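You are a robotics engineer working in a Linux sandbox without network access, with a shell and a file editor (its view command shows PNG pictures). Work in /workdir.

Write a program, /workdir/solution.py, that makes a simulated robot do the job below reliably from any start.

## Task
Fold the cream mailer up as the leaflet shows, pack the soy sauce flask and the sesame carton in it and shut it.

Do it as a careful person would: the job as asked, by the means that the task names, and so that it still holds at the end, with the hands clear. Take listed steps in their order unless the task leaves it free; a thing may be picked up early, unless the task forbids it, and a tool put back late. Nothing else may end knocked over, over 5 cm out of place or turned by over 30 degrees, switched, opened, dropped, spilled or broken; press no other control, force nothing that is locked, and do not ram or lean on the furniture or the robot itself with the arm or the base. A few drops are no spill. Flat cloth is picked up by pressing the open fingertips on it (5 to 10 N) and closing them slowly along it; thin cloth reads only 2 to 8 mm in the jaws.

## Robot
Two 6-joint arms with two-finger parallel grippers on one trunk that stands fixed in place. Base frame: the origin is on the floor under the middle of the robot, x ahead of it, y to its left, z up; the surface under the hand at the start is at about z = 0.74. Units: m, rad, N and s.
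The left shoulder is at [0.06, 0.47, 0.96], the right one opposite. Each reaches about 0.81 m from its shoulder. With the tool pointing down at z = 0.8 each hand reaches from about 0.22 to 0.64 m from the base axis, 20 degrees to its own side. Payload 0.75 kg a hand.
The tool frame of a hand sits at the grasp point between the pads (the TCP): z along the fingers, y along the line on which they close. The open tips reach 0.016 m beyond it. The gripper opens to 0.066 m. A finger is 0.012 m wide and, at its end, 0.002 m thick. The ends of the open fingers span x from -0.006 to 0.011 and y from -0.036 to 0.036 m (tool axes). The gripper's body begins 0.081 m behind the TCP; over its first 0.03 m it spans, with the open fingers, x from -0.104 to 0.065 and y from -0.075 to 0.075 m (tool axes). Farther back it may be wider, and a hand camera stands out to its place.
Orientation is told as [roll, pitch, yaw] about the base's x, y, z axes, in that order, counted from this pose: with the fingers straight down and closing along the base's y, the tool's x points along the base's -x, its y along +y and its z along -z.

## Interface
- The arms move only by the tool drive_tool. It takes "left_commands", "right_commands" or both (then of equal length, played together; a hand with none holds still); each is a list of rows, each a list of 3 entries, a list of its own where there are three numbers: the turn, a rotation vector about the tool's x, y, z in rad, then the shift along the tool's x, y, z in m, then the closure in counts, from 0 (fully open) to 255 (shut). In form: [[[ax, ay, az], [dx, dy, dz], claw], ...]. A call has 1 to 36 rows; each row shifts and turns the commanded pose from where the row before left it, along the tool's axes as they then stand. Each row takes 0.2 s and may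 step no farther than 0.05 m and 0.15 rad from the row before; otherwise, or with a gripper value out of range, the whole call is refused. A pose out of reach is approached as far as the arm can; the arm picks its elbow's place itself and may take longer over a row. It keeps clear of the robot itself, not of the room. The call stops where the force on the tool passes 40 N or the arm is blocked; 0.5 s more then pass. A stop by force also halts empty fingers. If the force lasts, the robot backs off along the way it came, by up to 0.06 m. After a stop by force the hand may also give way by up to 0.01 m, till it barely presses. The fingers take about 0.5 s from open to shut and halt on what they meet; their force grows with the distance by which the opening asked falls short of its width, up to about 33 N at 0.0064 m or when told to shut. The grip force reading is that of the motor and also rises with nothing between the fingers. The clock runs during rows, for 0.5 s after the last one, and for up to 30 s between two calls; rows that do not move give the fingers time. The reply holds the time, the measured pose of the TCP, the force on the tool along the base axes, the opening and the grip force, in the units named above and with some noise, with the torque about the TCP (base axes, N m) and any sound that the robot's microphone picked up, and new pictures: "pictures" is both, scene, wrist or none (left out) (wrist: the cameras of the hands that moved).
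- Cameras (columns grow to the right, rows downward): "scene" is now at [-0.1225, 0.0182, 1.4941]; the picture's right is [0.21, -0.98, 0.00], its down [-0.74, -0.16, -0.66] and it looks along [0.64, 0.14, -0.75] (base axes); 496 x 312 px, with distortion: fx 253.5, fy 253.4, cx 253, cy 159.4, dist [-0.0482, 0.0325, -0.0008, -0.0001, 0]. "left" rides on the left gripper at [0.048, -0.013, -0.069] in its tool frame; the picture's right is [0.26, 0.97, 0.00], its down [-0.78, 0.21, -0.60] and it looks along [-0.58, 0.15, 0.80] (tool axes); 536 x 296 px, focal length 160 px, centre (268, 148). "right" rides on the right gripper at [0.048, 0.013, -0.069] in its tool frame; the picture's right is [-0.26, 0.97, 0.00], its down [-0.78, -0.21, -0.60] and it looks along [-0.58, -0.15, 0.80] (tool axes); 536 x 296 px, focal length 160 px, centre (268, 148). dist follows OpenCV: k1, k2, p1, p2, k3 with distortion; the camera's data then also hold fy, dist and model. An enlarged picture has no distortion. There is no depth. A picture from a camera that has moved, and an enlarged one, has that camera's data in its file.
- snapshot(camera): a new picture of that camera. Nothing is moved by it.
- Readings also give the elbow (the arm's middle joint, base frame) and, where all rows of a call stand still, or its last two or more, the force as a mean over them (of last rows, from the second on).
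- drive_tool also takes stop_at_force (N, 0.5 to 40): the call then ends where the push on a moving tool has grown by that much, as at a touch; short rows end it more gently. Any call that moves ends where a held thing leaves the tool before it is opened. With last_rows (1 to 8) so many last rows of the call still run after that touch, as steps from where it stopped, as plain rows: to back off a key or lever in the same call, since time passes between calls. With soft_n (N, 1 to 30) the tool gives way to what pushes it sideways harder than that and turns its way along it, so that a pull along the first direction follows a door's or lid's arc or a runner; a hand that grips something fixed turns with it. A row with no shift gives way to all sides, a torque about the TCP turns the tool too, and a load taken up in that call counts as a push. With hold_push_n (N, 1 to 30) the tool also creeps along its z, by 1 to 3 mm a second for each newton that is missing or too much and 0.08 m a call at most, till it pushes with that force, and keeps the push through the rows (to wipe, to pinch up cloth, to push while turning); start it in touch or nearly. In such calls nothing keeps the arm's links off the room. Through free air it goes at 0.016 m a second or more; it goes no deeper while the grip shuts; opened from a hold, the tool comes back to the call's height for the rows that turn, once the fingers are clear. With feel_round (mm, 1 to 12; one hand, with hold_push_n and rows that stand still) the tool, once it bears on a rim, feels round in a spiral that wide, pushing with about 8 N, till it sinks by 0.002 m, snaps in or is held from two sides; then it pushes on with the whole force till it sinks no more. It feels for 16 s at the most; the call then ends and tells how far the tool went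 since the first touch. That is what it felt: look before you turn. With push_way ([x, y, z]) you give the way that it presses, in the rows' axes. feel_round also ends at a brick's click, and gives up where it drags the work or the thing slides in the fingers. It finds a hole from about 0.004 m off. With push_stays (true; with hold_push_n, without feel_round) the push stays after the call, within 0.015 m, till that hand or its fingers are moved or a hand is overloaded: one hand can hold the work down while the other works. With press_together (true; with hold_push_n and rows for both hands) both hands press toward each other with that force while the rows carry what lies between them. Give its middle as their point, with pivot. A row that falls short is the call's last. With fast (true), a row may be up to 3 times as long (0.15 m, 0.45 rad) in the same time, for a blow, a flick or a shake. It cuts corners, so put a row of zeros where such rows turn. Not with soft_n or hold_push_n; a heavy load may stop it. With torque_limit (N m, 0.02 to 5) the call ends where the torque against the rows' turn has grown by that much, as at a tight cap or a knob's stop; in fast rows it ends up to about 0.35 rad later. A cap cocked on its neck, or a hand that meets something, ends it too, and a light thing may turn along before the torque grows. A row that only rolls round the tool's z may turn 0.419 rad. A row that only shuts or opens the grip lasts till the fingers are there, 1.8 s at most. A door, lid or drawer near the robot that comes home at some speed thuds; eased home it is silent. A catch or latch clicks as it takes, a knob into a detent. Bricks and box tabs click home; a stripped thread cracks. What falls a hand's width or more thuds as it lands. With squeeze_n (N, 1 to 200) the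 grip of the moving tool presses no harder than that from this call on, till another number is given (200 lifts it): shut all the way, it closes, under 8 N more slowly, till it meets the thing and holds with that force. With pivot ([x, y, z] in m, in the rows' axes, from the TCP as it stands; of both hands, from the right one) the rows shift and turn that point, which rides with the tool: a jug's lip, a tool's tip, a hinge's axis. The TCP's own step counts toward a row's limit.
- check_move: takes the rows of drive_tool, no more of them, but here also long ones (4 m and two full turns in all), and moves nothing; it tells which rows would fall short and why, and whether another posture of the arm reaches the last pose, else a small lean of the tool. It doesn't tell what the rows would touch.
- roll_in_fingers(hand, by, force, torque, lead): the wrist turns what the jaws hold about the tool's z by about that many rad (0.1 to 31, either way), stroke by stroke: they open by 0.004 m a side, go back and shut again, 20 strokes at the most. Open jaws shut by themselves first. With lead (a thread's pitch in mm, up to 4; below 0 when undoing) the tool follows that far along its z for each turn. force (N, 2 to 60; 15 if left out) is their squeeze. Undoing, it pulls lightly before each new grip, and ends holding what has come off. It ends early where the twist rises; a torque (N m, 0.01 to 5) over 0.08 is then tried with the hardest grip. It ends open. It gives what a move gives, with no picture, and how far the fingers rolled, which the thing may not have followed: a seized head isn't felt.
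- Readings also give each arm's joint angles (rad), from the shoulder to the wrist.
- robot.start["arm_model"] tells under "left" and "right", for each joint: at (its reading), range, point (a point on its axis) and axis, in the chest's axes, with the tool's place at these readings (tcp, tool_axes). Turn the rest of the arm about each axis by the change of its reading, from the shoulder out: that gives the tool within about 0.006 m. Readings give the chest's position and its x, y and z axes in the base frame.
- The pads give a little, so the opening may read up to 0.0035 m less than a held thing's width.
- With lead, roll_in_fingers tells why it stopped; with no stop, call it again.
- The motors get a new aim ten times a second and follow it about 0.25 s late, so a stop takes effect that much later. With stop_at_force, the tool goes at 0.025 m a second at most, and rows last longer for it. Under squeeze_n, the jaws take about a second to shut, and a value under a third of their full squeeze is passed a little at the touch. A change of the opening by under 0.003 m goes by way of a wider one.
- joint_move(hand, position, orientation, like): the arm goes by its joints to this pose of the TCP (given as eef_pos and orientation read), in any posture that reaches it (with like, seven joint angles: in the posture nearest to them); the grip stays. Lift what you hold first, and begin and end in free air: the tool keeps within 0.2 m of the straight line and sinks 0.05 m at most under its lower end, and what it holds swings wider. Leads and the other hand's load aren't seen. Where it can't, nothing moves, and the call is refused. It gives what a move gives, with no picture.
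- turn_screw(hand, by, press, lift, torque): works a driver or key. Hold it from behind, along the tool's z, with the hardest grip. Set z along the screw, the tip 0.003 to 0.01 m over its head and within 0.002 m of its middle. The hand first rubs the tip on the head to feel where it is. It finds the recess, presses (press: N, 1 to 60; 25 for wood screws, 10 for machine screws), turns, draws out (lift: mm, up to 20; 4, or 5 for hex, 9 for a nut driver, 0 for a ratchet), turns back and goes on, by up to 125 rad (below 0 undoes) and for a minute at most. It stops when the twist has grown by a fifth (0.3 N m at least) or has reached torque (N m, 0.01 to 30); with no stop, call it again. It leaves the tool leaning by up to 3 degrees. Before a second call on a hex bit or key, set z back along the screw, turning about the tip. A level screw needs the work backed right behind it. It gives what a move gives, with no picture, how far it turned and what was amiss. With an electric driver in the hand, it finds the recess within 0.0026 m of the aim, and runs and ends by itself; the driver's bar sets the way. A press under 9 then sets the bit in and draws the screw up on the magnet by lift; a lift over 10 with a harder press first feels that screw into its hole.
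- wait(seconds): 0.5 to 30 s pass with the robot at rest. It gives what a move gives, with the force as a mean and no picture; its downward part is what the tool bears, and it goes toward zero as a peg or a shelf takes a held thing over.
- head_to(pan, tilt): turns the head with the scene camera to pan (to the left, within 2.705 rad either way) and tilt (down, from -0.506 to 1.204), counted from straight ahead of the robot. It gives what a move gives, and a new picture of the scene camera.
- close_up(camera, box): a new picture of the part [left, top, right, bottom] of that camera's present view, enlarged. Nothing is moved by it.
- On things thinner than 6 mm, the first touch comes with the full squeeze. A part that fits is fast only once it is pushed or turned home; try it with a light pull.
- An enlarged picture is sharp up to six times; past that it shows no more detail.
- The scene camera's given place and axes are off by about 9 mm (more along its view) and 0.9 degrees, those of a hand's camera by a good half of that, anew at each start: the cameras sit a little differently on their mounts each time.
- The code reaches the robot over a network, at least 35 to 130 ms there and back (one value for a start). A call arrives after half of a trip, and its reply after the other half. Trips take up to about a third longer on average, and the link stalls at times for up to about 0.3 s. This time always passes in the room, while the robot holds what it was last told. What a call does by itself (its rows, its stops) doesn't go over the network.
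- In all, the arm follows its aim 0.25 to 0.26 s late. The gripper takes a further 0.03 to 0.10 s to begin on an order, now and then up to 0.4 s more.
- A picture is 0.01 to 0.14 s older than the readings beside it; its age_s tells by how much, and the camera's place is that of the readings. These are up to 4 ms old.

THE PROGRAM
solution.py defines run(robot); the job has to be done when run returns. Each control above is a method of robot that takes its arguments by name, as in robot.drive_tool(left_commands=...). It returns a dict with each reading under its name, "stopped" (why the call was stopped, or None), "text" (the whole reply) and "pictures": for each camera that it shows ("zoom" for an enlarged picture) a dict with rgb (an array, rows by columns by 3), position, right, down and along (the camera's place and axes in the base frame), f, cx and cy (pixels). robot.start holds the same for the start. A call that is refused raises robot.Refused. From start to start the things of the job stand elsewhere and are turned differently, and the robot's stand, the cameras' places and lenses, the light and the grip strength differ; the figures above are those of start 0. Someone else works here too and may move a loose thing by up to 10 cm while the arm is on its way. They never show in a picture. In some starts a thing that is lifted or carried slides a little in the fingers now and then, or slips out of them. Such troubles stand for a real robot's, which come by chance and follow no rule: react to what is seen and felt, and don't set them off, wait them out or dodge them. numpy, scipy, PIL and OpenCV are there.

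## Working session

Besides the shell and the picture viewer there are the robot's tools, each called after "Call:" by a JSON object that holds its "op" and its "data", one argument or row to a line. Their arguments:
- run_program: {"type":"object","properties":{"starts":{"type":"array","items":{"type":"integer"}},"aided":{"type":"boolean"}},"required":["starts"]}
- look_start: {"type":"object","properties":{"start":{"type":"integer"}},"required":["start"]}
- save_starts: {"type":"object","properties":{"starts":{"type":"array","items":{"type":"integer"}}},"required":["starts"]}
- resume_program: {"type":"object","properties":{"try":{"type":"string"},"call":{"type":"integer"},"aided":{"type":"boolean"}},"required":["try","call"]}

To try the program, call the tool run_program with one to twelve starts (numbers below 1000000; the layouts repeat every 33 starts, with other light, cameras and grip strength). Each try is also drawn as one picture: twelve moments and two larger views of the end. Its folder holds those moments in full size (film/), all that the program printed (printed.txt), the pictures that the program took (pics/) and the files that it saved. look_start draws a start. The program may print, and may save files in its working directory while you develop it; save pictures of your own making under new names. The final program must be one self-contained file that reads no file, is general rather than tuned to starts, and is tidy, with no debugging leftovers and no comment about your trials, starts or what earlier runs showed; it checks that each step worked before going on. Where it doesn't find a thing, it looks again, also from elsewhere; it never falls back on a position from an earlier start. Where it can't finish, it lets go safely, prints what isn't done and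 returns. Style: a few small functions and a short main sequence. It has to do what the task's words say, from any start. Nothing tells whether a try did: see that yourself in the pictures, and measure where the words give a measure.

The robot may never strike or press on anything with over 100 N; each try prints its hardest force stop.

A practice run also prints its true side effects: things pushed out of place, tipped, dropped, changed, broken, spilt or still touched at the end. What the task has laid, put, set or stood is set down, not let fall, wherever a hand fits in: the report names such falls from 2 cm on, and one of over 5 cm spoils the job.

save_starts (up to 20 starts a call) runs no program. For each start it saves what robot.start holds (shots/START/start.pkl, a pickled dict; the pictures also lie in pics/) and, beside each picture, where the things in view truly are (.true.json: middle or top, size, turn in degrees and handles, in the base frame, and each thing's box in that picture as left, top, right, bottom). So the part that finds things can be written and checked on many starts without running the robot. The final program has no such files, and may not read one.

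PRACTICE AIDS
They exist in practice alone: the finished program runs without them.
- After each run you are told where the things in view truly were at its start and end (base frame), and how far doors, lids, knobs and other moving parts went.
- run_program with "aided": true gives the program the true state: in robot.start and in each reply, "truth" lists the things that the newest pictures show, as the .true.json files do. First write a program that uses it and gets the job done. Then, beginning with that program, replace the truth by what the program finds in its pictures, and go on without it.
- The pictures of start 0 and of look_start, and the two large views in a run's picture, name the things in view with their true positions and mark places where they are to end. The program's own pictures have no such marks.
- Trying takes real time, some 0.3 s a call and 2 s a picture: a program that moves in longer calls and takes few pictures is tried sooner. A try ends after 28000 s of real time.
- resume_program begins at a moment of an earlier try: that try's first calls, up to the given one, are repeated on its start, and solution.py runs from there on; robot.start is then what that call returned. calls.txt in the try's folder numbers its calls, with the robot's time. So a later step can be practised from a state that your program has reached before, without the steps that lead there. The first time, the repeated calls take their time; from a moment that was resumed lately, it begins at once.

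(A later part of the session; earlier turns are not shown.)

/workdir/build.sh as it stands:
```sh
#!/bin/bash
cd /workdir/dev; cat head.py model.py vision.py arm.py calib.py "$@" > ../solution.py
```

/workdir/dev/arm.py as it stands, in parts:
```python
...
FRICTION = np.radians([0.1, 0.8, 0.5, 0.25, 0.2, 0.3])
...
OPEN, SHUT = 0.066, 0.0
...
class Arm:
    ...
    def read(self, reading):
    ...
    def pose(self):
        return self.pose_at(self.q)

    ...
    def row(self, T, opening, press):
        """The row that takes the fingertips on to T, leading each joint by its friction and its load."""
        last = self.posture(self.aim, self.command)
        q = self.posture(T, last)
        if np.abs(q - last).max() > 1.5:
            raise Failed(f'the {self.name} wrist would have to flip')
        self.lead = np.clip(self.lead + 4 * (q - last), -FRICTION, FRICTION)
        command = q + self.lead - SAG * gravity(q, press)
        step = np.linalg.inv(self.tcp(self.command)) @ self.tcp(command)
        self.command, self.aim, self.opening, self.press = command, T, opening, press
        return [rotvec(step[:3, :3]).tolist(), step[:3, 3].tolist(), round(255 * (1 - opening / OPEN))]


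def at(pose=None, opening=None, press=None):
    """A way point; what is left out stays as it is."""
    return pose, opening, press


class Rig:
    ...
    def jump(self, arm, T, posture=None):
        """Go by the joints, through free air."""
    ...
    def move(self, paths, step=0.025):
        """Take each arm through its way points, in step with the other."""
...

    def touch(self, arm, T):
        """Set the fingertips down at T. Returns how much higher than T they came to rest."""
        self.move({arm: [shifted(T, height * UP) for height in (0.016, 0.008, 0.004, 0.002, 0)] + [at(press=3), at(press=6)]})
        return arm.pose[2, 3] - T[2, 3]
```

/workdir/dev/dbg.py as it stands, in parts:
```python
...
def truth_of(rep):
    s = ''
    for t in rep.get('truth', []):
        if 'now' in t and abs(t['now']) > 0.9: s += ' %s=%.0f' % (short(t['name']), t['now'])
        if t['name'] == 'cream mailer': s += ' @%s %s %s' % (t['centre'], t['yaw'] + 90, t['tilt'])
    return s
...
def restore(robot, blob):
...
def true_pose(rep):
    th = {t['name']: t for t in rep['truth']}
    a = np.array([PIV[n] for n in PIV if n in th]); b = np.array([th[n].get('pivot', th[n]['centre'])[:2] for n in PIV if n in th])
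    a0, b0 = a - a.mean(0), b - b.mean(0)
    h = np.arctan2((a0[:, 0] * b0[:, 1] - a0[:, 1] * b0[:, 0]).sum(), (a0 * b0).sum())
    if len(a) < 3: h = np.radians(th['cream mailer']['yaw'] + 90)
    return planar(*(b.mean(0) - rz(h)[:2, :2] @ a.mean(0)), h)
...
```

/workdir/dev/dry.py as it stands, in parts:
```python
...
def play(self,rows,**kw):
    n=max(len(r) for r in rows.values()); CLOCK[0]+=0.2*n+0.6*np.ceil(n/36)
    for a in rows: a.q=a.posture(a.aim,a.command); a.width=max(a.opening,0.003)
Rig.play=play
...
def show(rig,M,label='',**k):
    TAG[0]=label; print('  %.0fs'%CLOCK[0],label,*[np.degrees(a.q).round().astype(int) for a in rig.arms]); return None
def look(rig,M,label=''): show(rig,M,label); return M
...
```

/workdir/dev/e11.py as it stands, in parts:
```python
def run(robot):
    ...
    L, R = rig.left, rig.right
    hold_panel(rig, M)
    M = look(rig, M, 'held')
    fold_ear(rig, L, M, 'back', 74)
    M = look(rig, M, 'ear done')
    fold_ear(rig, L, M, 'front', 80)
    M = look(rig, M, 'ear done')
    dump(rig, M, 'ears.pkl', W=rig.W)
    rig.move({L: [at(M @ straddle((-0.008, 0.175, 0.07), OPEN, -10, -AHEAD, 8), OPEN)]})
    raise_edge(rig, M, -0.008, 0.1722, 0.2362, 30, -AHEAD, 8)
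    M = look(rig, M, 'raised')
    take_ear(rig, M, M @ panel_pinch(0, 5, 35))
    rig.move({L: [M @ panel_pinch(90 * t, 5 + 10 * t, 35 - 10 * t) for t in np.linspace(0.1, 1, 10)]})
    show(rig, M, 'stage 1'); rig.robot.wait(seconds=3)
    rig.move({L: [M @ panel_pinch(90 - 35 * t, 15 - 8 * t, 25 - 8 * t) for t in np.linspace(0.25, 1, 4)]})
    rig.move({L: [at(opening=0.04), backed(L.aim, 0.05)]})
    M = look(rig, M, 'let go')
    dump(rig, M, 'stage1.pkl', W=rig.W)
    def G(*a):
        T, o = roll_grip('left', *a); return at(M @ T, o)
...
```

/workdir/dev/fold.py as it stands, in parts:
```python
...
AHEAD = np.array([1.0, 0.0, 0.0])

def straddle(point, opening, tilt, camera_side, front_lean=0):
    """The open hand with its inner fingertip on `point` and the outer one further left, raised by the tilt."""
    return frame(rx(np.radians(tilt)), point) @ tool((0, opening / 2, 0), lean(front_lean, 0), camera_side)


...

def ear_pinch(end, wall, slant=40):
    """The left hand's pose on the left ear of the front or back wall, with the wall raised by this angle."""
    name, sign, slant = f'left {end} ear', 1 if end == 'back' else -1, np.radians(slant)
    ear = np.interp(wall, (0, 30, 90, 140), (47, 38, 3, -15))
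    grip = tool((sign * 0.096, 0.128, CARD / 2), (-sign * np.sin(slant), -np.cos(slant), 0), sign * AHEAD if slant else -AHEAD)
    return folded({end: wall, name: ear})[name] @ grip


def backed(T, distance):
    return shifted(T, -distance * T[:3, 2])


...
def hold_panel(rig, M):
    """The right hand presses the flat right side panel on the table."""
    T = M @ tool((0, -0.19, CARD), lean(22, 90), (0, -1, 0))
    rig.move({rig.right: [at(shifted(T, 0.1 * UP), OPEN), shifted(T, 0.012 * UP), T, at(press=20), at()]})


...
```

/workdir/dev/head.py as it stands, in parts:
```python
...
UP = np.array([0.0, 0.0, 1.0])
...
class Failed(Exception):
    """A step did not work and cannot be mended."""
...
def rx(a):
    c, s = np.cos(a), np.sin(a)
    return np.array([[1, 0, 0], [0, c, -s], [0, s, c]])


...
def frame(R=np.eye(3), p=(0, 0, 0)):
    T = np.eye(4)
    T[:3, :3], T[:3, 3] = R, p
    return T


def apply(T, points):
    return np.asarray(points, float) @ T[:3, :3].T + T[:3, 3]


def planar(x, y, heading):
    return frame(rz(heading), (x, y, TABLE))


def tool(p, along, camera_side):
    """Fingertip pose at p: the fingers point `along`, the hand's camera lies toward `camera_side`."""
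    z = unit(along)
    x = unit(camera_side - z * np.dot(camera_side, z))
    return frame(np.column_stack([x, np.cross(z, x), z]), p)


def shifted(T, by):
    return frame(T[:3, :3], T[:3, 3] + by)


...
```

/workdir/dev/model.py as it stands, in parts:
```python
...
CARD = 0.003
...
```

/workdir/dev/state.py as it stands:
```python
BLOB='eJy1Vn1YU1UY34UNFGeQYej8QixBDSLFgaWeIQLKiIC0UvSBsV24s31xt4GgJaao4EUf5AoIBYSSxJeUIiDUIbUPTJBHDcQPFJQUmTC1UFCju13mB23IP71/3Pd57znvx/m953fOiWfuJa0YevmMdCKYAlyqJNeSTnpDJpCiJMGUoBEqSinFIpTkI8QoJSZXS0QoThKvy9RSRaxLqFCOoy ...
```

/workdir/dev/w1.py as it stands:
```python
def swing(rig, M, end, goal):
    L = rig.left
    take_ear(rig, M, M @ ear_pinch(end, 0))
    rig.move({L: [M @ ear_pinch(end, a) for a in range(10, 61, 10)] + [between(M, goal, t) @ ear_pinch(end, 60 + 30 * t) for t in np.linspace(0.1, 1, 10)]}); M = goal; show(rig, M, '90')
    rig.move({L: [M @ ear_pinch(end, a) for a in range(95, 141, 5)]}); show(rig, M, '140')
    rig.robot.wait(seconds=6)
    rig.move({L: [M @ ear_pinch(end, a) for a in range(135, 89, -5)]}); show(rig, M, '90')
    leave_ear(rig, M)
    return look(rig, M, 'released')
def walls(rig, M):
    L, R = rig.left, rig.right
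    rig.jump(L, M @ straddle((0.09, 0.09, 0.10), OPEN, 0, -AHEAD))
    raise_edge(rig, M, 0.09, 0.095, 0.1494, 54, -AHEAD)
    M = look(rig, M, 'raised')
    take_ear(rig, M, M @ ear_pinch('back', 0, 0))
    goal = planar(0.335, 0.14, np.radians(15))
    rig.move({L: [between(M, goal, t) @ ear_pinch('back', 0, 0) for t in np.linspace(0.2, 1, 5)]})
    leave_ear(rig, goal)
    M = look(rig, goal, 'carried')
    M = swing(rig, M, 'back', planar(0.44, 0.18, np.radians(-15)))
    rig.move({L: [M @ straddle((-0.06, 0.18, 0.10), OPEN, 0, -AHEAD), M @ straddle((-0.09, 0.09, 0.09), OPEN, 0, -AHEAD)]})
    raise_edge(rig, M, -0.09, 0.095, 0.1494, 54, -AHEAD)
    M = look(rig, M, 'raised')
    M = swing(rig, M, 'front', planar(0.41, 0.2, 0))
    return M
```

Call:
{"op": "resume_program", "data": {
  "try": "006_start1",
  "call": 35,
  "aided": true
}}

```text
start 1: the program ran to its end; ended at 138 s after 78 calls; force stops 0; side effects: none; picture: runs/026_start1/film.png
truly, at the start (base frame, m): cream mailer middle [0.362, 0.128, 0.741], turned -91.0 degrees; soy sauce flask middle [0.405, -0.341, 0.759], turned 124.0 degrees; cream mailer inside top [0.366, 0.128, 0.743], turned -91.0 degrees; sesame carton middle [0.357, -0.268, 0.758], turned 117.0 degrees; cream mailer front wall middle [0.269, 0.129, 0.741], turned to 0.0 degrees (shut 90.0, open 0.0); cream mailer right outer wall middle [0.36, -0.004, 0.741], turned to -0.0 degrees (shut 90.0, open 0.0); cream mailer back wall middle [0.454, 0.127, 0.741], turned to -0.0 degrees (shut 90.0, open 0.0); cream mailer right front ear middle [0.269, 0.008, 0.741], turned to -0.0 degrees (shut 90.0, open 0.0); cream mailer right wall top middle [0.36, -0.041, 0.741], turned to 0.0 degrees (shut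 90.0, open 0.0); cream mailer right back ear middle [0.452, 0.006, 0.741], turned to 0.0 degrees (shut 90.0, open 0.0); cream mailer left outer wall middle [0.363, 0.26, 0.741], turned to -0.0 degrees (shut 90.0, open 0.0); cream mailer left front ear middle [0.272, 0.25, 0.741], turned to -0.0 degrees (shut 90.0, open 0.0); yellow board middle [0.384, -0.304, 0.744], turned 121.0 degrees; cream mailer left back ear middle [0.454, 0.249, 0.741], turned to 0.0 degrees (shut 90.0, open 0.0); cream mailer right inner wall middle [0.36, -0.077, 0.741], turned to 0.0 degrees (shut 90.0, open 0.0); cream mailer left wall top middle [0.363, 0.297, 0.741], turned to 0.0 degrees (shut 90.0, open 0.0)
truly, at the end (base frame, m): cream mailer middle [0.365, 0.092, 0.742], turned -88.0 degrees; soy sauce flask middle [0.405, -0.341, 0.759], turned 124.0 degrees; cream mailer inside top [0.369, 0.092, 0.743], turned -88.0 degrees; sesame carton middle [0.357, -0.268, 0.758], turned 117.0 degrees; cream mailer left inner wall middle [0.359, 0.297, 0.741], turned to 0.1 degrees (shut 90.0, open 0.0); cream mailer left wall top middle [0.36, 0.261, 0.742], turned to -0.1 degrees (shut 90.0, open 0.0); cream mailer left outer wall middle [0.361, 0.224, 0.742], turned to 0.0 degrees (shut 90.0, open 0.0); cream mailer left front ear middle [0.271, 0.21, 0.742], turned to 0.0 degrees (shut 90.0, open 0.0); cream mailer left back ear middle [0.453, 0.216, 0.742], turned to 0.0 degrees (shut 90.0, open 0.0); cream mailer front wall middle [0.273, 0.089, 0.742], turned to 0.0 degrees (shut 90.0, open 0.0); cream mailer left lid wing middle [0.546, 0.209, 0.742], turned to 0.0 degrees (shut 90.0, open 0.0); cream mailer back wall middle [0.458, 0.095, 0.742], turned to 0.0 degrees (shut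 90.0, open 0.0); cream mailer lid middle [0.549, 0.097, 0.742], turned to -0.0 degrees (shut 90.0, open 0.0); yellow board middle [0.384, -0.304, 0.744], turned 121.0 degrees; cream mailer right front ear middle [0.278, -0.032, 0.742], turned to 0.0 degrees (shut 90.0, open 0.0); cream mailer right outer wall middle [0.369, -0.04, 0.741], turned to 0.0 degrees (shut 90.0, open 0.0)
truly, parts that move: cream mailer front wall turns from 90 (shut) to 0 (open) degrees: 0 at the start, 0 to 0.1 on the way, 0 at the end; cream mailer right outer wall turns from 90 (shut) to 0 (open) degrees: -0 at the start, -0 to -0 on the way, 0 at the end; cream mailer back wall turns from 90 (shut) to 0 (open) degrees: -0 at the start, -0.1 to -0 on the way, 0 at the end; cream mailer right front ear turns from 90 (shut) to 0 (open) degrees: -0 at the start, -0 to -0 on the way, 0 at the end; cream mailer right wall top turns from 90 (shut) to 0 (open) degrees: 0 at the start, 0 to 0 on the way, 0 at the end; cream mailer right back ear turns from 90 (shut) to 0 (open) degrees: 0 at the start, 0 to 0 on the way, 0 at the end; cream mailer left outer wall turns from 90 (shut) to 0 (open) degrees: -0 at the start, -0.1 to 0.1 on the way, 0 at the end; cream mailer left front ear turns from 90 (shut) to 0 (open) degrees: -0 at the start, -0 to -0 on the way, 0 at the end
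0.4, -0.0] [-2.6  1.  11.5]
2 off |  @[0.362, 0.122, 0.742] 0.0 0 | L [ -6 207  19] R [ -78 -573  258]
   ## 0.0010814179050292472 [-6.2  1.5 19.6] [-3.9 -0.2  8.3]
3 top |  @[0.362, 0.122, 0.742] 0.0 0 Linner=9 | L [ -8 212   9] R [ -86 -566  259]
   ## -0.008 0 4 18 [[59.2, -4.3, 2.3], [54.0, -2.8, 1.3], [53.0, -1.5, 2.2], [48.4, 0.1, 2.9]] 0.0484 [9.4, -0.4, -0.1] [-7.3  1.8 18.7]
4 off |  @[0.362, 0.117, 0.742] 0.0 0 | L [ -7 205  18] R [ -86 -566  259]
   ## 0.0009757888972372619 [-2.8  1.9 19.2] [ 2.1 -0.5  7.1]
5 top |  @[0.362, 0.118, 0.742] 0.0 0 Linner=9 | L [ -8 210   8] R [ -89 -560  259]
   ## -0.008 0 3 18 [[60.8, -3.1, 1.7], [56.1, -1.7, 1.9], [55.7, -0.3, 2.6]] 0.0554 [9.3, -0.3, -0.1] [-6.3  3.8 17. ]
6 off |  @[0.363, 0.116, 0.742] 0.0 0 | L [ -6 206  20] R [ -89 -560  259]
   ## 0.002176894323816847 [-3.8  1.3 27.5] [ 3.9 -2.3  2. ]
7 top |  @[0.363, 0.116, 0.742] 0.0 0 | L [-10 208   7] R [ -91 -559  258]
   ## -0.008 8 3 18 [[60.0, -3.3, 1.9], [55.3, -1.5, 2.0], [54.6, -0.2, 2.5]] 0.052 [0.7, -0.6, -0.0] [-5.9  2.7 16.6]
8 off |  @[0.363, 0.112, 0.742] 0.0 0 | L [ -6 206  19] R [ -91 -559  258]
   ## 0.0022647042549016616 [-6.8  2.  29.3] [ 2.9 -1.8  1. ]
9 top |  @[0.364, 0.113, 0.742] 0.0 0 | L [-10 207   7] R [ -91 -556  258]
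   ## -0.008 8 3 10 [[60.4, -2.9, 1.5], [56.5, -1.5, 1.6], [56.2, -0.2, 2.6]] 0.0524 [0.7, -0.7, -0.0] [-4.   1.1  6.7]
10 off |  @[0.364, 0.11, 0.742] 1.0 0 | L [ -6 205  19] R [ -91 -556  258]
   ## 0.0020746140329375162 [-3.6  0.7 25.5] [ 4.9 -2.1  2.1]
11 top |  @[0.362, 0.109, 0.742] 0.0 0 | L [ -9 211   7] R [ -94 -553  258]
   ## -0.008 8 4 10 [[58.6, -4.1, 2.6], [53.8, -2.3, 1.6], [53.2, -1.1, 2.4], [45.8, 0.2, 3.1]] 0.045 [0.4, -0.4, 0.0] [-3.1  0.9  3.4]
12 off |  @[0.363, 0.104, 0.742] 1.0 0 | L [ -5 205  20] R [ -94 -553  258]
   ## 0.0013392852808007394 [-3.6  1.6 17. ] [ 2.2 -2.3  5.4]
13 top |  @[0.363, 0.103, 0.741] 1.0 0 | L [ -9 212   7] R [ -93 -547  259]
   ## -0.008 0 4 10 [[58.7, -4.2, 2.0], [53.5, -2.9, 1.2], [52.3, -1.4, 2.1], [47.4, -0.1, 2.5]] 0.0453 [0.2, -0.2, 0.0] [-3.5  1.5  1.7]
14 off |  @[0.364, 0.098, 0.742] 1.0 0 | L [ -6 207  20] R [ -93 -547  259]
   ## 0.003279885101147184 [-6.   3.5 26.8] [ 5.  -4.8  2.2]
15 top |  @[0.365, 0.097, 0.742] 1.0 0 | L [-33 211   5] R [ -99 -540  257]
   ## -0.031 0 3 18 [[60.6, -3.1, 2.1], [55.9, -1.3, 1.2], [52.3, -0.2, 0.6]] 0.0514 [0.2, -0.1, -0.0] [-3.5  2.8  9. ]
16 off |  @[0.365, 0.092, 0.742] 2.0 0 | L [-29 205  20] R [ -99 -540  257]
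```

```bash
cd /workdir && grep '  ##' runs/026_start1/printed.txt
```

```text
   ## 0.0021713433750517597 [-6.3  2.5 31.2] [ 5.7 -1.4  5.1]
   ## -0.008 8 4 18 [[58.4, -4.3, 2.6], [53.5, -2.8, 1.6], [51.2, -1.2, 2.6], [46.5, -0.1, 3.1]] 0.0449 [0.4, -0.4, -0.0] [-2.6  1.  11.5]
   ## 0.0010814179050292472 [-6.2  1.5 19.6] [-3.9 -0.2  8.3]
   ## -0.008 0 4 18 [[59.2, -4.3, 2.3], [54.0, -2.8, 1.3], [53.0, -1.5, 2.2], [48.4, 0.1, 2.9]] 0.0484 [9.4, -0.4, -0.1] [-7.3  1.8 18.7]
   ## 0.0009757888972372619 [-2.8  1.9 19.2] [ 2.1 -0.5  7.1]
   ## -0.008 0 3 18 [[60.8, -3.1, 1.7], [56.1, -1.7, 1.9], [55.7, -0.3, 2.6]] 0.0554 [9.3, -0.3, -0.1] [-6.3  3.8 17. ]
   ## 0.002176894323816847 [-3.8  1.3 27.5] [ 3.9 -2.3  2. ]
   ## -0.008 8 3 18 [[60.0, -3.3, 1.9], [55.3, -1.5, 2.0], [54.6, -0.2, 2.5]] 0.052 [0.7, -0.6, -0.0] [-5.9  2.7 16.6]
   ## 0.0022647042549016616 [-6.8  2.  29.3] [ 2.9 -1.8  1. ]
   ## -0.008 8 3 10 [[60.4, -2.9, 1.5], [56.5, -1.5, 1.6], [56.2, -0.2, 2.6]] 0.0524 [0.7, -0.7, -0.0] [-4.   1.1  6.7]
   ## 0.0020746140329375162 [-3.6  0.7 25.5] [ 4.9 -2.1  2.1]
   ## -0.008 8 4 10 [[58.6, -4.1, 2.6], [53.8, -2.3, 1.6], [53.2, -1.1, 2.4], [45.8, 0.2, 3.1]] 0.045 [0.4, -0.4, 0.0] [-3.1  0.9  3.4]
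   ## 0.0013392852808007394 [-3.6  1.6 17. ] [ 2.2 -2.3  5.4]
   ## -0.008 0 4 10 [[58.7, -4.2, 2.0], [53.5, -2.9, 1.2], [52.3, -1.4, 2.1], [47.4, -0.1, 2.5]] 0.0453 [0.2, -0.2, 0.0] [-3.5  1.5  1.7]
   ## 0.003279885101147184 [-6.   3.5 26.8] [ 5.  -4.8  2.2]
   ## -0.031 0 3 18 [[60.6, -3.1, 2.1], [55.9, -1.3, 1.2], [52.3, -0.2, 0.6]] 0.0514 [0.2, -0.1, -0.0] [-3.5  2.8  9. ]
```

```bash
cd /workdir
python3 - <<'EOF'
s=open('dev/arm.py').read()
a=s.index('    def touch(')
s=s[:a]+'''    def touch(self, arm, T, way=()):
        """Set the fingertips down gently at T. Returns how far from T they came to rest."""
        self.move({arm: [*way] + [shifted(T, height * UP) for height in (0.016, 0.007, 0.003, 0.001)] + [at(T, press=2)]})
        offset = arm.pose[:3, 3] - T[:3, 3]
        arm.aim = shifted(T, offset)
        return offset
'''
open('dev/arm.py','w').write(s)
s=open('dev/fold.py').read()
a=s.index('def straddle'); b=s.index('def ear_pinch')
s=s[:a]+'''def straddle(x, crease, edge, opening, tilt):
    """The upright hand with its outer fingertip at a panel's left edge; a tilt above 0 turns both about the crease."""
    dip, rise = np.radians(min(tilt, 0)), np.radians(max(tilt, 0))
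    inner = (x, edge - opening - crease, max(CARD, -opening * np.sin(dip)))
    return frame(rx(rise), (0, crease, 0)) @ frame(rx(dip), inner) @ tool((0, opening / 2, 0), -UP, -AHEAD)


def raise_edge(rig, M, x, crease, edge, top):
    """Press on a flat panel with one finger, squeeze its left edge with the other and tilt it up."""
    start = M @ straddle(x, crease, edge + 0.0055, OPEN, -4)
    M = shifted(M, rig.touch(rig.left, start, [at(shifted(start, 0.07 * UP), OPEN)]) * (1, 0, 1))
    path = [at(press=11), at(press=18), at()]
    for tilt, opening in ((-4, 0.0585), (-2.7, 0.055), (-1.4, 0.0515), (0, 0.048)):
        path += [at(M @ straddle(x, crease, edge, opening, tilt), opening), at()]
    path += [M @ straddle(x, crease, edge, opening, tilt) for tilt in np.linspace(0, top, 9)[1:]]
    rig.move({rig.left: path + [at()] * 9})
    show(rig, M, 'top'); print(rig.left.width, rig.left.force)
    rig.move({rig.left: [at(opening=OPEN, press=0), backed(rig.left.aim, 0.02),
                         shifted(M @ straddle(x, crease, edge + 0.02, OPEN, top / 3), 0.07 * UP)]})


'''+s[b:]
s=s.replace("rig.move({rig.right: [at(shifted(T, 0.1 * UP), OPEN), shifted(T, 0.012 * UP), T, at(press=20), at()]})","rig.touch(rig.right, T, [at(shifted(T, 0.1 * UP), OPEN)])\n    rig.move({rig.right: [at(press=20)]})")
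s=s.replace("(0, 30, 90, 140), (47, 38, 3, -15)","(0, 30, 90, 150), (47, 38, 3, -17)")
open('dev/fold.py','w').write(s)
s=open('dev/w1.py').read()
s=s.replace("rig.jump(L, M @ straddle((0.09, 0.09, 0.10), OPEN, 0, -AHEAD))","rig.jump(L, shifted(M @ straddle(0.09, 0.095, 0.155, OPEN, 0), 0.1 * UP))").replace("54, -AHEAD)","54)")
s=s.replace("    rig.move({L: [M @ straddle((-0.06, 0.18, 0.10), OPEN, 0, -AHEAD), M @ straddle((-0.09, 0.09, 0.09), OPEN, 0, -AHEAD)]})\n","    rig.move({L: [shifted(M @ straddle(-0.06, 0.095, 0.245, OPEN, 0), 0.1 * UP)]})\n")
s=s.replace("range(95, 141, 5)","range(96, 151, 6)").replace("range(135, 89, -5)","range(140, 89, -10)").replace("planar(0.41, 0.2, 0)","planar(0.41, 0.2, np.radians(-5))")
open('dev/w1.py','w').write(s)
s=open('dev/e11.py').read()
s=s.replace("    rig.move({L: [at(M @ straddle((-0.008, 0.175, 0.07), OPEN, -10, -AHEAD, 8), OPEN)]})\n","").replace("raise_edge(rig, M, -0.008, 0.1722, 0.2362, 30, -AHEAD, 8)","raise_edge(rig, M, -0.006, 0.1722, 0.2362, 31)")
open('dev/e11.py','w').write(s)
s=open('dev/dbg.py').read()
s=s.replace("if 'now' in t and abs(t['now']) > 0.9:","if 'now' in t and abs(t['now']) > 4.9:")
s=s.replace("""' @%s %s %s' % (t['centre'], t['yaw'] + 90, t['tilt'])""","""' @%d,%d,%d %d/%d' % (*np.round(1000 * np.array(t['centre'])), t['yaw'] + 90, t['tilt'])""")
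open('dev/dbg.py','w').write(s)
EOF
./build.sh fold.py dbg.py state.py w1.py e11.py; python3 dev/dry.py | grep -v '^0'
```

```text
  0s start [ -3 -24 123  -1  80  -2] [  5 -27 123   3  81  11]
  11s top [-46  64  54  34 102 -51] [  5 -27 123   3  81  11]
  14s raised [-35  33  86  15  70 -41] [  5 -27 123   3  81  11]
  18s around [-11  36 108 -65  47  39] [  5 -27 123   3  81  11]
  19s pinched [-11  36 108 -65  47  39] [  5 -27 123   3  81  11]
  22s carried [  0  17 137 -76  42  50] [  5 -27 123   3  81  11]
  30s around [  -6   46   98  -47   77 -156] [  5 -27 123   3  81  11]
  31s pinched [  -6   46   98  -47   77 -156] [  5 -27 123   3  81  11]
  36s 90 [ -2  49  81 -53  70 -52] [  5 -27 123   3  81  11]
  38s 140 [  1  42 111 -88  54  42] [  5 -27 123   3  81  11]
  47s 90 [ -2  49  81 -53  70 -52] [  5 -27 123   3  81  11]
  49s released [  3  46  78 -50  78 -54] [  5 -27 123   3  81  11]
  62s top [-51  43 103  42  75 -62] [  5 -27 123   3  81  11]
  64s raised [-33  15 117  20  53 -31] [  5 -27 123   3  81  11]
  70s around [   0   31  149 -126   54  125] [  5 -27 123   3  81  11]
  71s pinched [   0   31  149 -126   54  125] [  5 -27 123   3  81  11]
  76s 90 [  6  30 127 -61  57 -27] [  5 -27 123   3  81  11]
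  78s 140 [   2   46   99  -43   82 -102] [  5 -27 123   3  81  11]
  87s 90 [  6  30 127 -61  57 -27] [  5 -27 123   3  81  11]
  89s released [ 13  23 125 -52  65 -32] [  5 -27 123   3  81  11]
  96s held [ 13  23 125 -52  65 -32] [ 52  47  77  22  36 -41]
  103s back ear [ -5  35 118 -84  50  65] [ 52  47  77  22  36 -41]
  108s ear done [ 10  29 108 -56  70  47] [ 52  47  77  22  36 -41]
  112s front ear [ -4  32 128 -79  53  68] [ 52  47  77  22  36 -41]
  118s ear done [ 13  18 131 -66  59  63] [ 52  47  77  22  36 -41]
  128s top [-26  30 113  35  53 -47] [ 52  47  77  22  36 -41]
  130s raised [-13  15 117  12  49 -16] [ 52  47  77  22  36 -41]
  134s around [ 18  33 124 -65  56  72] [ 52  47  77  22  36 -41]
  135s pinched [ 18  33 124 -65  56  72] [ 52  47  77  22  36 -41]
  139s stage 1 [-50  28 103  36  74 -58] [ 52  47  77  22  36 -41]
  146s let go [-12  -2 126 -15  44   2] [ 52  47  77  22  36 -41]
  149s touch [ 20  36 123 -69  70  74] [ 52  47  77  22  36 -41]
  151s 50 [  3  32 130 -85  64  75] [ 52  47  77  22  36 -41]
  152s 100 [ -8  21 132 -76  39  59] [ 52  47  77  22  36 -41]
  154s 140 [-19  17 130 -45  23  24] [ 52  47  77  22  36 -41]
  156s 180 [-30  18 126   8  26 -32] [ 52  47  77  22  36 -41]
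  157s open [-30  18 126   8  26 -32] [ 52  47  77  22  36 -41]
time 156.89999999999995
```

Call:
{"op": "resume_program", "data": {
  "try": "006_start1",
  "call": 35,
  "aided": true
}}

```text
start 1: the program crashed; ended at 72 s after 11 calls; force stops 0; side effects: none; picture: runs/027_start1/film.png
truly, at the start (base frame, m): cream mailer middle [0.362, 0.128, 0.741], turned -91.0 degrees; soy sauce flask middle [0.405, -0.341, 0.759], turned 124.0 degrees; cream mailer inside top [0.366, 0.128, 0.743], turned -91.0 degrees; sesame carton middle [0.357, -0.268, 0.758], turned 117.0 degrees; cream mailer front wall middle [0.269, 0.129, 0.741], turned to 0.0 degrees (shut 90.0, open 0.0); cream mailer right outer wall middle [0.36, -0.004, 0.741], turned to -0.0 degrees (shut 90.0, open 0.0); cream mailer back wall middle [0.454, 0.127, 0.741], turned to -0.0 degrees (shut 90.0, open 0.0); cream mailer right front ear middle [0.269, 0.008, 0.741], turned to -0.0 degrees (shut 90.0, open 0.0); cream mailer right wall top middle [0.36, -0.041, 0.741], turned to 0.0 degrees (shut 90.0, open 0.0); cream mailer right back ear middle [0.452, 0.006, 0.741], turned to 0.0 degrees (shut 90.0, open 0.0); cream mailer left outer wall middle [0.363, 0.26, 0.741], turned to -0.0 degrees (shut 90.0, open 0.0); cream mailer left front ear middle [0.272, 0.25, 0.741], turned to -0.0 degrees (shut 90.0, open 0.0); yellow board middle [0.384, -0.304, 0.744], turned 121.0 degrees; cream mailer left back ear middle [0.454, 0.249, 0.741], turned to 0.0 degrees (shut 90.0, open 0.0); cream mailer right inner wall middle [0.36, -0.077, 0.741], turned to 0.0 degrees (shut 90.0, open 0.0); cream mailer left wall top middle [0.363, 0.297, 0.741], turned to 0.0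 degrees (shut 90.0, open 0.0)
truly, at the end (base frame, m): cream mailer middle [0.363, 0.124, 0.742], turned -91.0 degrees; soy sauce flask middle [0.405, -0.341, 0.759], turned 124.0 degrees; cream mailer inside top [0.367, 0.123, 0.743], turned -91.0 degrees; sesame carton middle [0.357, -0.268, 0.758], turned 117.0 degrees; cream mailer left back ear middle [0.456, 0.243, 0.743], turned to 2.3 degrees (shut 90.0, open 0.0); cream mailer left lid wing middle [0.549, 0.232, 0.742], turned to 0.4 degrees (shut 90.0, open 0.0); cream mailer left outer wall middle [0.365, 0.256, 0.742], turned to 0.2 degrees (shut 90.0, open 0.0); cream mailer left wall top middle [0.366, 0.292, 0.742], turned to -0.0 degrees (shut 90.0, open 0.0); cream mailer back wall middle [0.456, 0.122, 0.742], turned to 0.0 degrees (shut 90.0, open 0.0); cream mailer left inner wall middle [0.367, 0.329, 0.742], turned to -0.0 degrees (shut 90.0, open 0.0); cream mailer lid middle [0.547, 0.12, 0.742], turned to -0.0 degrees (shut 90.0, open 0.0); cream mailer left front ear middle [0.274, 0.246, 0.742], turned to 0.0 degrees (shut 90.0, open 0.0); cream mailer tuck flap middle [0.634, 0.119, 0.741], turned to -0.0 degrees (shut 90.0, open 0.0); cream mailer front wall middle [0.271, 0.125, 0.742], turned to -0.0 degrees (shut 90.0, open 0.0); cream mailer right back ear middle [0.452, 0.001, 0.742], turned to 0.0 degrees (shut 90.0, open 0.0); cream mailer right lid wing middle [0.545, 0.009, 0.742], turned to 0.0 degrees (shut 90.0, open 0.0)
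truly, parts that move: cream mailer front wall turns from 90 (shut) to 0 (open) degrees: 0 at the start, 0 to 0 on the way, -0 at the end; cream mailer right outer wall turns from 90 (shut) to 0 (open) degrees: -0 at the start, -0 to -0 on the way, 0 at the end; cream mailer back wall turns from 90 (shut) to 0 (open) degrees: -0 at the start, -0 to -0 on the way, 0 at the end; cream mailer right front ear turns from 90 (shut) to 0 (open) degrees: -0 at the start, -0 to -0 on the way, -0 at the end; cream mailer right wall top turns from 90 (shut) to 0 (open) degrees: 0 at the start, 0 to 0 on the way, 0 at the end; cream mailer right back ear turns from 90 (shut) to 0 (open) degrees: 0 at the start, 0 to 0 on the way, 0 at the end; cream mailer left outer wall turns from 90 (shut) to 0 (open) degrees: -0 at the start, -0 to 0.2 on the way, 0.2 at the end; cream mailer left front ear turns from 90 (shut) to 0 (open) degrees: -0 at the start, -0 to -0 on the way, 0 at the end
0 start |  @362,128,741 -1/0 | L [-71 326 260] R [ -76 -572  262]
1 top |  @362,128,742 -1/0 | L [ 93 112  22] R [ -78 -573  259]
0.0462 [-6.7  7.2 13.8]
2 raised |  @363,124,742 -1/0 | L [ 88 135  86] R [ -79 -573  260]
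   moved [ 1.1 -4.2] -0.4
3 around |  @363,124,742 -1/0 | L [ 95 115  26] R [ -76 -569  260]
0.0504
4 pinched |  @363,124,742 -1/0 | L [ 97 115  26] R [ -76 -569  260]
0.0002
Traceback (most recent call last):
  File "solution.py", line 736, in run
    M = walls(rig, M)
  File "solution.py", line 722, in walls
    take_ear(rig, M, M @ ear_pinch('back', 0, 0))
    ~~~~~~~~^^^^^^^^^^^^^^^^^^^^^^^^^^^^^^^^^^^^^
  File "solution.py", line 590, in take_ear
    assert rig.left.width > 0.0015
           ^^^^^^^^^^^^^^^^^^^^^^^
AssertionError
```

```bash
cd /workdir && python3 - <<'EOF'
s=open('dev/arm.py').read()
s=s.replace("""        self.lead = np.clip(self.lead + 4 * (q - last), -FRICTION, FRICTION)
""","""        free = np.array([1, not press, not press, 1, 1, 1])
        self.lead = np.clip(self.lead + 4 * free * (q - last), -FRICTION, FRICTION)
""")
open('dev/arm.py','w').write(s)
s=open('dev/fold.py').read()
s=s.replace("((-4, 0.0585), (-2.7, 0.055), (-1.4, 0.0515), (0, 0.048)):","((-4, 0.0585), (-2.7, 0.055), (-1.4, 0.0515), (0, 0.048), (5, 0.0445)):")
s=s.replace("np.linspace(0, top, 9)[1:]]","np.linspace(5, top, 9)[1:]]")
s=s.replace("""    show(rig, M, 'top'); print(rig.left.width, rig.left.force)
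""","""    show(rig, M, 'top'); print('BITE', rig.left.width, rig.left.force)
    held = rig.left.width > opening + 0.0008
""")
s=s.replace("""OPEN, top / 3), 0.07 * UP)]})
""","""OPEN, top / 3), 0.07 * UP)]})
    return held


def lift(rig, M, *args):
    for attempt in range(4):
        held = raise_edge(rig, M, *args)
        M = look(rig, M, 'raised')
        if held:
            return M
    raise Failed('an edge could not be raised')
""")
open('dev/fold.py','w').write(s)
for f in ('w1','e11'):
    s=open(f'dev/{f}.py').read()
    s=s.replace("    M = look(rig, M, 'raised')\n","").replace("raise_edge(","M = lift(")
    open(f'dev/{f}.py','w').write(s)
s=open('dev/dry.py').read()
s=s.replace("a.width=max(a.opening,0.003)","a.width=a.opening+0.003")
open('dev/dry.py','w').write(s)
EOF
./build.sh fold.py dbg.py state.py w1.py e11.py; python3 dev/dry.py | grep -E '!!|time|Error|Failed'
```

```text
time 158.09999999999994
```

Call:
{"op": "resume_program", "data": {
  "try": "006_start1",
  "call": 35,
  "aided": true
}}

```text
start 1: the program crashed; ended at 104 s after 22 calls; force stops 0; side effects: none; picture: runs/028_start1/film.png
truly, at the start (base frame, m): cream mailer middle [0.362, 0.128, 0.741], turned -91.0 degrees; soy sauce flask middle [0.405, -0.341, 0.759], turned 124.0 degrees; cream mailer inside top [0.366, 0.128, 0.743], turned -91.0 degrees; sesame carton middle [0.357, -0.268, 0.758], turned 117.0 degrees; cream mailer front wall middle [0.269, 0.129, 0.741], turned to 0.0 degrees (shut 90.0, open 0.0); cream mailer right outer wall middle [0.36, -0.004, 0.741], turned to -0.0 degrees (shut 90.0, open 0.0); cream mailer back wall middle [0.454, 0.127, 0.741], turned to -0.0 degrees (shut 90.0, open 0.0); cream mailer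 right front ear middle [0.269, 0.008, 0.741], turned to -0.0 degrees (shut 90.0, open 0.0); cream mailer right wall top middle [0.36, -0.041, 0.741], turned to 0.0 degrees (shut 90.0, open 0.0); cream mailer right back ear middle [0.452, 0.006, 0.741], turned to 0.0 degrees (shut 90.0, open 0.0); cream mailer left outer wall middle [0.363, 0.26, 0.741], turned to -0.0 degrees (shut 90.0, open 0.0); cream mailer left front ear middle [0.272, 0.25, 0.741], turned to -0.0 degrees (shut 90.0, open 0.0); yellow board middle [0.384, -0.304, 0.744], turned 121.0 degrees; cream mailer left back ear middle [0.454, 0.249, 0.741], turned to 0.0 degrees (shut 90.0, open 0.0); cream mailer right inner wall middle [0.36, -0.077, 0.741], turned to 0.0 degrees (shut 90.0, open 0.0); cream mailer left wall top middle [0.363, 0.297, 0.741], turned to 0.0 degrees (shut 90.0, open 0.0)
truly, at the end (base frame, m): cream mailer middle [0.363, 0.125, 0.742], turned -91.0 degrees; soy sauce flask middle [0.405, -0.341, 0.759], turned 124.0 degrees; cream mailer inside top [0.367, 0.125, 0.743], turned -91.0 degrees; sesame carton middle [0.357, -0.268, 0.758], turned 117.0 degrees; cream mailer left back ear middle [0.456, 0.245, 0.743], turned to 3.4 degrees (shut 90.0, open 0.0); cream mailer left outer wall middle [0.365, 0.257, 0.742], turned to 0.0 degrees (shut 90.0, open 0.0); cream mailer left wall top middle [0.365, 0.294, 0.742], turned to -0.0 degrees (shut 90.0, open 0.0); cream mailer left lid wing middle [0.548, 0.234, 0.742], turned to 0.2 degrees (shut 90.0, open 0.0); cream mailer left inner wall middle [0.366, 0.33, 0.742], turned to -0.0 degrees (shut 90.0, open 0.0); cream mailer back wall middle [0.456, 0.123, 0.742], turned to -0.0 degrees (shut 90.0, open 0.0); cream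 mailer lid middle [0.546, 0.122, 0.742], turned to 0.0 degrees (shut 90.0, open 0.0); cream mailer left front ear middle [0.273, 0.247, 0.742], turned to 0.0 degrees (shut 90.0, open 0.0); cream mailer front wall middle [0.271, 0.126, 0.742], turned to -0.0 degrees (shut 90.0, open 0.0); cream mailer tuck flap middle [0.634, 0.121, 0.742], turned to -0.0 degrees (shut 90.0, open 0.0); cream mailer right back ear middle [0.453, 0.002, 0.742], turned to 0.0 degrees (shut 90.0, open 0.0); cream mailer right lid wing middle [0.545, 0.01, 0.742], turned to 0.0 degrees (shut 90.0, open 0.0)
truly, parts that move: cream mailer front wall turns from 90 (shut) to 0 (open) degrees: 0 at the start, 0 to 0 on the way, -0 at the end; cream mailer right outer wall turns from 90 (shut) to 0 (open) degrees: -0 at the start, -0 to -0 on the way, -0 at the end; cream mailer back wall turns from 90 (shut) to 0 (open) degrees: -0 at the start, -0 to -0 on the way, -0 at the end; cream mailer right front ear turns from 90 (shut) to 0 (open) degrees: -0 at the start, -0 to -0 on the way, -0 at the end; cream mailer right wall top turns from 90 (shut) to 0 (open) degrees: 0 at the start, 0 to 0 on the way, 0 at the end; cream mailer right back ear turns from 90 (shut) to 0 (open) degrees: 0 at the start, 0 to 0 on the way, 0 at the end; cream mailer left outer wall turns from 90 (shut) to 0 (open) degrees: -0 at the start, -0 to 0.1 on the way, 0 at the end; cream mailer left front ear turns from 90 (shut) to 0 (open) degrees: -0 at the start, -0 to -0 on the way, 0 at the end
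0 start |  @362,128,741 -1/0 | L [-71 326 260] R [ -76 -572  262]
1 top |  @361,128,742 0/0 | L [ 90 117  21] R [ -78 -573  259]
BITE 0.0426 [-3.1  4.9 12.3]
2 raised |  @362,126,742 -1/0 | L [ 89 134  85] R [ -79 -573  260]
   moved [ 0.1 -1.6] 0.2
3 top |  @362,127,742 -1/0 | L [ 91 115  21] R [ -79 -571  259]
BITE 0.0427 [-2.7  4.4 11.8]
4 raised |  @362,126,742 -1/0 | L [ 87 135  85] R [ -81 -571  260]
   moved [ 0.2 -0.8] -0.2
5 top |  @362,127,742 -1/0 | L [ 90 115  21] R [ -78 -571  259]
BITE 0.043 [-4.6  4.9 13.5]
6 raised |  @362,126,742 -1/0 | L [ 90 135  86] R [ -79 -571  260]
   moved [-0.2  0.4] 0.1
7 top |  @362,127,742 0/0 | L [ 90 115  21] R [ -79 -571  259]
BITE 0.0429 [-2.1  4.8 12.6]
8 raised |  @363,125,742 -1/0 | L [ 90 136  85] R [ -80 -571  260]
   moved [ 1.  -1.4] 0.1
Traceback (most recent call last):
  File "solution.py", line 746, in run
    M = walls(rig, M)
  File "solution.py", line 732, in walls
    M = lift(rig, M, 0.09, 0.095, 0.1494, 54)
  File "solution.py", line 580, in lift
    raise Failed('an edge could not be raised')
<run_path>.Failed: an edge could not be raised
```

```bash
cd /workdir && cat > dev/e10.py <<'EOF'
def run(robot):
    rig, M, d = restore(robot, BLOB)
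    rig.W = M @ np.linalg.inv(true_pose(show(rig, M, 'start')))
    L, R = rig.left, rig.right
    rig.jump(L, shifted(M @ straddle(0.09, 0.095, 0.155, OPEN, 0), 0.1 * UP))
    crease, edge = 0.095, 0.1494
    NEW = ((-4, 0.0585), (-2.7, 0.055), (-1.4, 0.0515), (0, 0.048), (5, 0.0445), (11, 0.0445), (17, 0.0445), (23, 0.0445))
    OLD = ((-4.5, 0.059), (-3, 0.054), (-1.5, 0.049), (0, 0.045), (5, 0.045), (11, 0.045), (17, 0.045), (23, 0.045))
    for x, name, steps, press in ((0.09, 'left back ear', NEW, 18), (-0.09, 'left front ear', NEW, 18), (0.09, 'left back ear', OLD, 24)):
        start = M @ straddle(x, crease, edge + 0.0055, OPEN, -4)
        off = rig.touch(L, start, [at(shifted(start, 0.04 * UP), OPEN)])
        N = shifted(M, off * (1, 0, 1)); print('   ## off', off * 1000, L.force)
        rig.move({L: [at(press=11), at(press=press), at()]}); print('   ##', L.force)
        for t, o in steps:
            rig.move({L: [at(N @ straddle(x, crease, edge, o, t), o)]})
            rep = robot.close_up(camera='scene', box=[100, 60, 400, 250]); P = rig.W @ true_pose(rep)
            T = np.linalg.inv(P) @ L.pose
            print('   ##', t, o * 1000, round(L.width * 1000, 1), 'tilt %.1f' % np.degrees(np.arcsin(T[2, 1])), 'outer', (1000 * apply(T, (0, L.width / 2, 0))).round(1), 'inner z %.1f' % (1000 * apply(T, (0, -L.width / 2, 0))[2]), L.force, [u['now'] for u in rep['truth'] if u['name'].endswith(name)])
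        rig.move({L: [at(opening=OPEN, press=0), backed(L.aim, 0.03)]})
        M = rig.W @ true_pose(show(rig, M, 'off'))
EOF
./build.sh fold.py dbg.py state.py e10.py
```

```text
(no output)
```

Call:
{"op": "resume_program", "data": {
  "try": "006_start1",
  "call": 35,
  "aided": true
}}

```text
start 1: the program ran to its end; ended at 98 s after 62 calls; force stops 0; side effects: none; picture: runs/029_start1/film.png
truly, at the start (base frame, m): cream mailer middle [0.362, 0.128, 0.741], turned -91.0 degrees; soy sauce flask middle [0.405, -0.341, 0.759], turned 124.0 degrees; cream mailer inside top [0.366, 0.128, 0.743], turned -91.0 degrees; sesame carton middle [0.357, -0.268, 0.758], turned 117.0 degrees; cream mailer front wall middle [0.269, 0.129, 0.741], turned to 0.0 degrees (shut 90.0, open 0.0); cream mailer right outer wall middle [0.36, -0.004, 0.741], turned to -0.0 degrees (shut 90.0, open 0.0); cream mailer back wall middle [0.454, 0.127, 0.741], turned to -0.0 degrees (shut 90.0, open 0.0); cream mailer right front ear middle [0.269, 0.008, 0.741], turned to -0.0 degrees (shut 90.0, open 0.0); cream mailer right wall top middle [0.36, -0.041, 0.741], turned to 0.0 degrees (shut 90.0, open 0.0); cream mailer right back ear middle [0.452, 0.006, 0.741], turned to 0.0 degrees (shut 90.0, open 0.0); cream mailer left outer wall middle [0.363, 0.26, 0.741], turned to -0.0 degrees (shut 90.0, open 0.0); cream mailer left front ear middle [0.272, 0.25, 0.741], turned to -0.0 degrees (shut 90.0, open 0.0); yellow board middle [0.384, -0.304, 0.744], turned 121.0 degrees; cream mailer left back ear middle [0.454, 0.249, 0.741], turned to 0.0 degrees (shut 90.0, open 0.0); cream mailer right inner wall middle [0.36, -0.077, 0.741], turned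 to 0.0 degrees (shut 90.0, open 0.0); cream mailer left wall top middle [0.363, 0.297, 0.741], turned to 0.0 degrees (shut 90.0, open 0.0)
truly, at the end (base frame, m): cream mailer middle [0.362, 0.126, 0.742], turned -91.0 degrees; soy sauce flask middle [0.405, -0.341, 0.759], turned 124.0 degrees; cream mailer inside top [0.366, 0.126, 0.743], turned -91.0 degrees; sesame carton middle [0.357, -0.268, 0.758], turned 117.0 degrees; cream mailer left back ear middle [0.454, 0.246, 0.742], turned to 0.0 degrees (shut 90.0, open 0.0); cream mailer left outer wall middle [0.363, 0.258, 0.742], turned to 0.1 degrees (shut 90.0, open 0.0); cream mailer left lid wing middle [0.547, 0.236, 0.742], turned to 0.3 degrees (shut 90.0, open 0.0); cream mailer back wall middle [0.454, 0.125, 0.742], turned to -0.0 degrees (shut 90.0, open 0.0); cream mailer left wall top middle [0.363, 0.295, 0.742], turned to -0.0 degrees (shut 90.0, open 0.0); cream mailer left inner wall middle [0.364, 0.331, 0.742], turned to -0.0 degrees (shut 90.0, open 0.0); cream mailer lid middle [0.545, 0.124, 0.741], turned to 0.0 degrees (shut 90.0, open 0.0); cream mailer left front ear middle [0.272, 0.248, 0.742], turned to 0.0 degrees (shut 90.0, open 0.0); cream mailer tuck flap middle [0.632, 0.123, 0.741], turned to -0.0 degrees (shut 90.0, open 0.0); cream mailer front wall middle [0.269, 0.127, 0.742], turned to -0.0 degrees (shut 90.0, open 0.0); cream mailer right back ear middle [0.451, 0.004, 0.742], turned to 0.1 degrees (shut 90.0, open 0.0); cream mailer right lid wing middle [0.544, 0.012, 0.742], turned to 0.0 degrees (shut 90.0, open 0.0)
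truly, parts that move: cream mailer front wall turns from 90 (shut) to 0 (open) degrees: 0 at the start, 0 to 0 on the way, -0 at the end; cream mailer right outer wall turns from 90 (shut) to 0 (open) degrees: -0 at the start, -0 to 0.1 on the way, -0 at the end; cream mailer back wall turns from 90 (shut) to 0 (open) degrees: -0 at the start, -0 to -0 on the way, -0 at the end; cream mailer right front ear turns from 90 (shut) to 0 (open) degrees: -0 at the start, -0 to -0 on the way, 0 at the end; cream mailer right wall top turns from 90 (shut) to 0 (open) degrees: 0 at the start, 0 to 0 on the way, 0 at the end; cream mailer right back ear turns from 90 (shut) to 0 (open) degrees: 0 at the start, 0 to 0.1 on the way, 0.1 at the end; cream mailer left outer wall turns from 90 (shut) to 0 (open) degrees: -0 at the start, -0 to 0.1 on the way, 0.1 at the end; cream mailer left front ear turns from 90 (shut) to 0 (open) degrees: -0 at the start, -0 to 10.4 on the way, 0 at the end
 58.5 58.5 tilt -3.7 outer [ 88.4 154.3   0.6] inner z 4.3 [-2.1  2.8 19.8] [0.0]
   ## -2.7 55.0 54.4 tilt -2.4 outer [ 88.5 154.    1.1] inner z 3.4 [-4.   4.1 20.5] [0.0]
   ## -1.4 51.5 51.7 tilt -1.3 outer [ 88.2 151.3   2.4] inner z 3.6 [-0.4  1.9 18.7] [0.0]
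   ## 0 48.0 50.1 tilt -0.1 outer [ 89.1 149.5   3.5] inner z 3.7 [ 0.9 -0.5 17.1] [0.0]
   ## 5 44.5 45.2 tilt 4.6 outer [ 88.4 145.8   7.4] inner z 3.8 [ 0.7 -0.7 15.5] [0.0]
   ## 11 44.5 44.8 tilt 10.6 outer [ 88.6 144.9  12.1] inner z 3.8 [-0.3 -0.4 15.2] [0.0]
   ## 17 44.5 44.8 tilt 16.6 outer [ 88.3 143.8  16.7] inner z 3.9 [ 0.8 -1.5 12.8] [0.0]
   ## 23 44.5 44.9 tilt 22.6 outer [ 88.2 142.2  21.3] inner z 4.0 [ 0.6 -0.8 11.2] [0.0]
1 off |  @362,128,742 -1/0 | L [ 88 112  44] R [ -79 -573  260]
   ## off [-2.0746  2.8648  0.8613] [-3.7  4.5 24.8]
   ## [ 0.   0.3 23.6]
   ## -4 58.5 59.2 tilt -3.5 outer [-92.1 157.6   1. ] inner z 4.6 [-0.5  6.1 24.9] [0.0]
   ## -2.7 55.0 54.5 tilt -2.4 outer [-92.  156.5   1.3] inner z 3.5 [-2.6  7.2 23.9] [0.0]
   ## -1.4 51.5 51.1 tilt -1.1 outer [-92.3 153.2   2.5] inner z 3.5 [-1.7  4.1 24.1] [0.0]
   ## 0 48.0 48.5 tilt -0.0 outer [-92.4 150.9   3.9] inner z 3.9 [ 0.3  0.2 16.2] [0.0]
   ## 5 44.5 47.8 tilt 4.5 outer [-92.7 149.5   7.9] inner z 4.1 [ 0.1 -0.7 14.7] [4.5]
   ## 11 44.5 47.4 tilt 10.5 outer [-92.7 148.3  13.5] inner z 4.8 [ 1.7 -1.4 14.8] [10.4]
   ## 17 44.5 44.9 tilt 16.8 outer [-91.9 145.5  16.9] inner z 4.0 [-0.5 -0.3 13.8] [0.0]
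   ## 23 44.5 44.7 tilt 22.8 outer [-91.8 143.7  21.5] inner z 4.2 [ 0.6  0.7 10.3] [0.0]
2 off |  @362,127,742 -1/0 | L [-92 111  45] R [ -79 -573  260]
   ## off [-0.5418  1.6086  0.9424] [-0.8  0.4  9.9]
   ## [ 4.2 -2.  24.8]
   ## -4.5 59.0 58.9 tilt -4.0 outer [ 89.9 156.2   0.6] inner z 4.7 [-0.4  3.6 26.1] [0.0]
   ## -3 54.0 53.9 tilt -2.8 outer [ 89.7 156.2   0.8] inner z 3.5 [-2.2  3.7 22.2] [0.0]
   ## -1.5 49.0 49.0 tilt -1.4 outer [ 90.7 151.4   2.3] inner z 3.5 [-1.7  1.1 19.9] [0.0]
   ## 0 45.0 47.2 tilt -0.2 outer [ 90.1 149.5   3.3] inner z 3.5 [ 0.   0.4 21.8] [0.0]
   ## 5 45.0 46.8 tilt 4.5 outer [ 90.3 148.8   7.8] inner z 4.1 [-0.9  0.1 18.9] [4.5]
   ## 11 45.0 44.9 tilt 10.6 outer [ 89.7 146.7  12. ] inner z 3.7 [ 1.   0.7 17.3] [0.0]
   ## 17 45.0 44.4 tilt 16.6 outer [ 89.9 145.   16.7] inner z 4.1 [-0.9 -0.6 17.6] [0.0]
   ## 23 45.0 44.4 tilt 22.3 outer [ 90.2 143.3  20.7] inner z 3.9 [ 0.5  0.4 16.7] [0.0]
3 off |  @362,126,742 -1/0 | L [ 90 113  43] R [ -81 -572  260]
```

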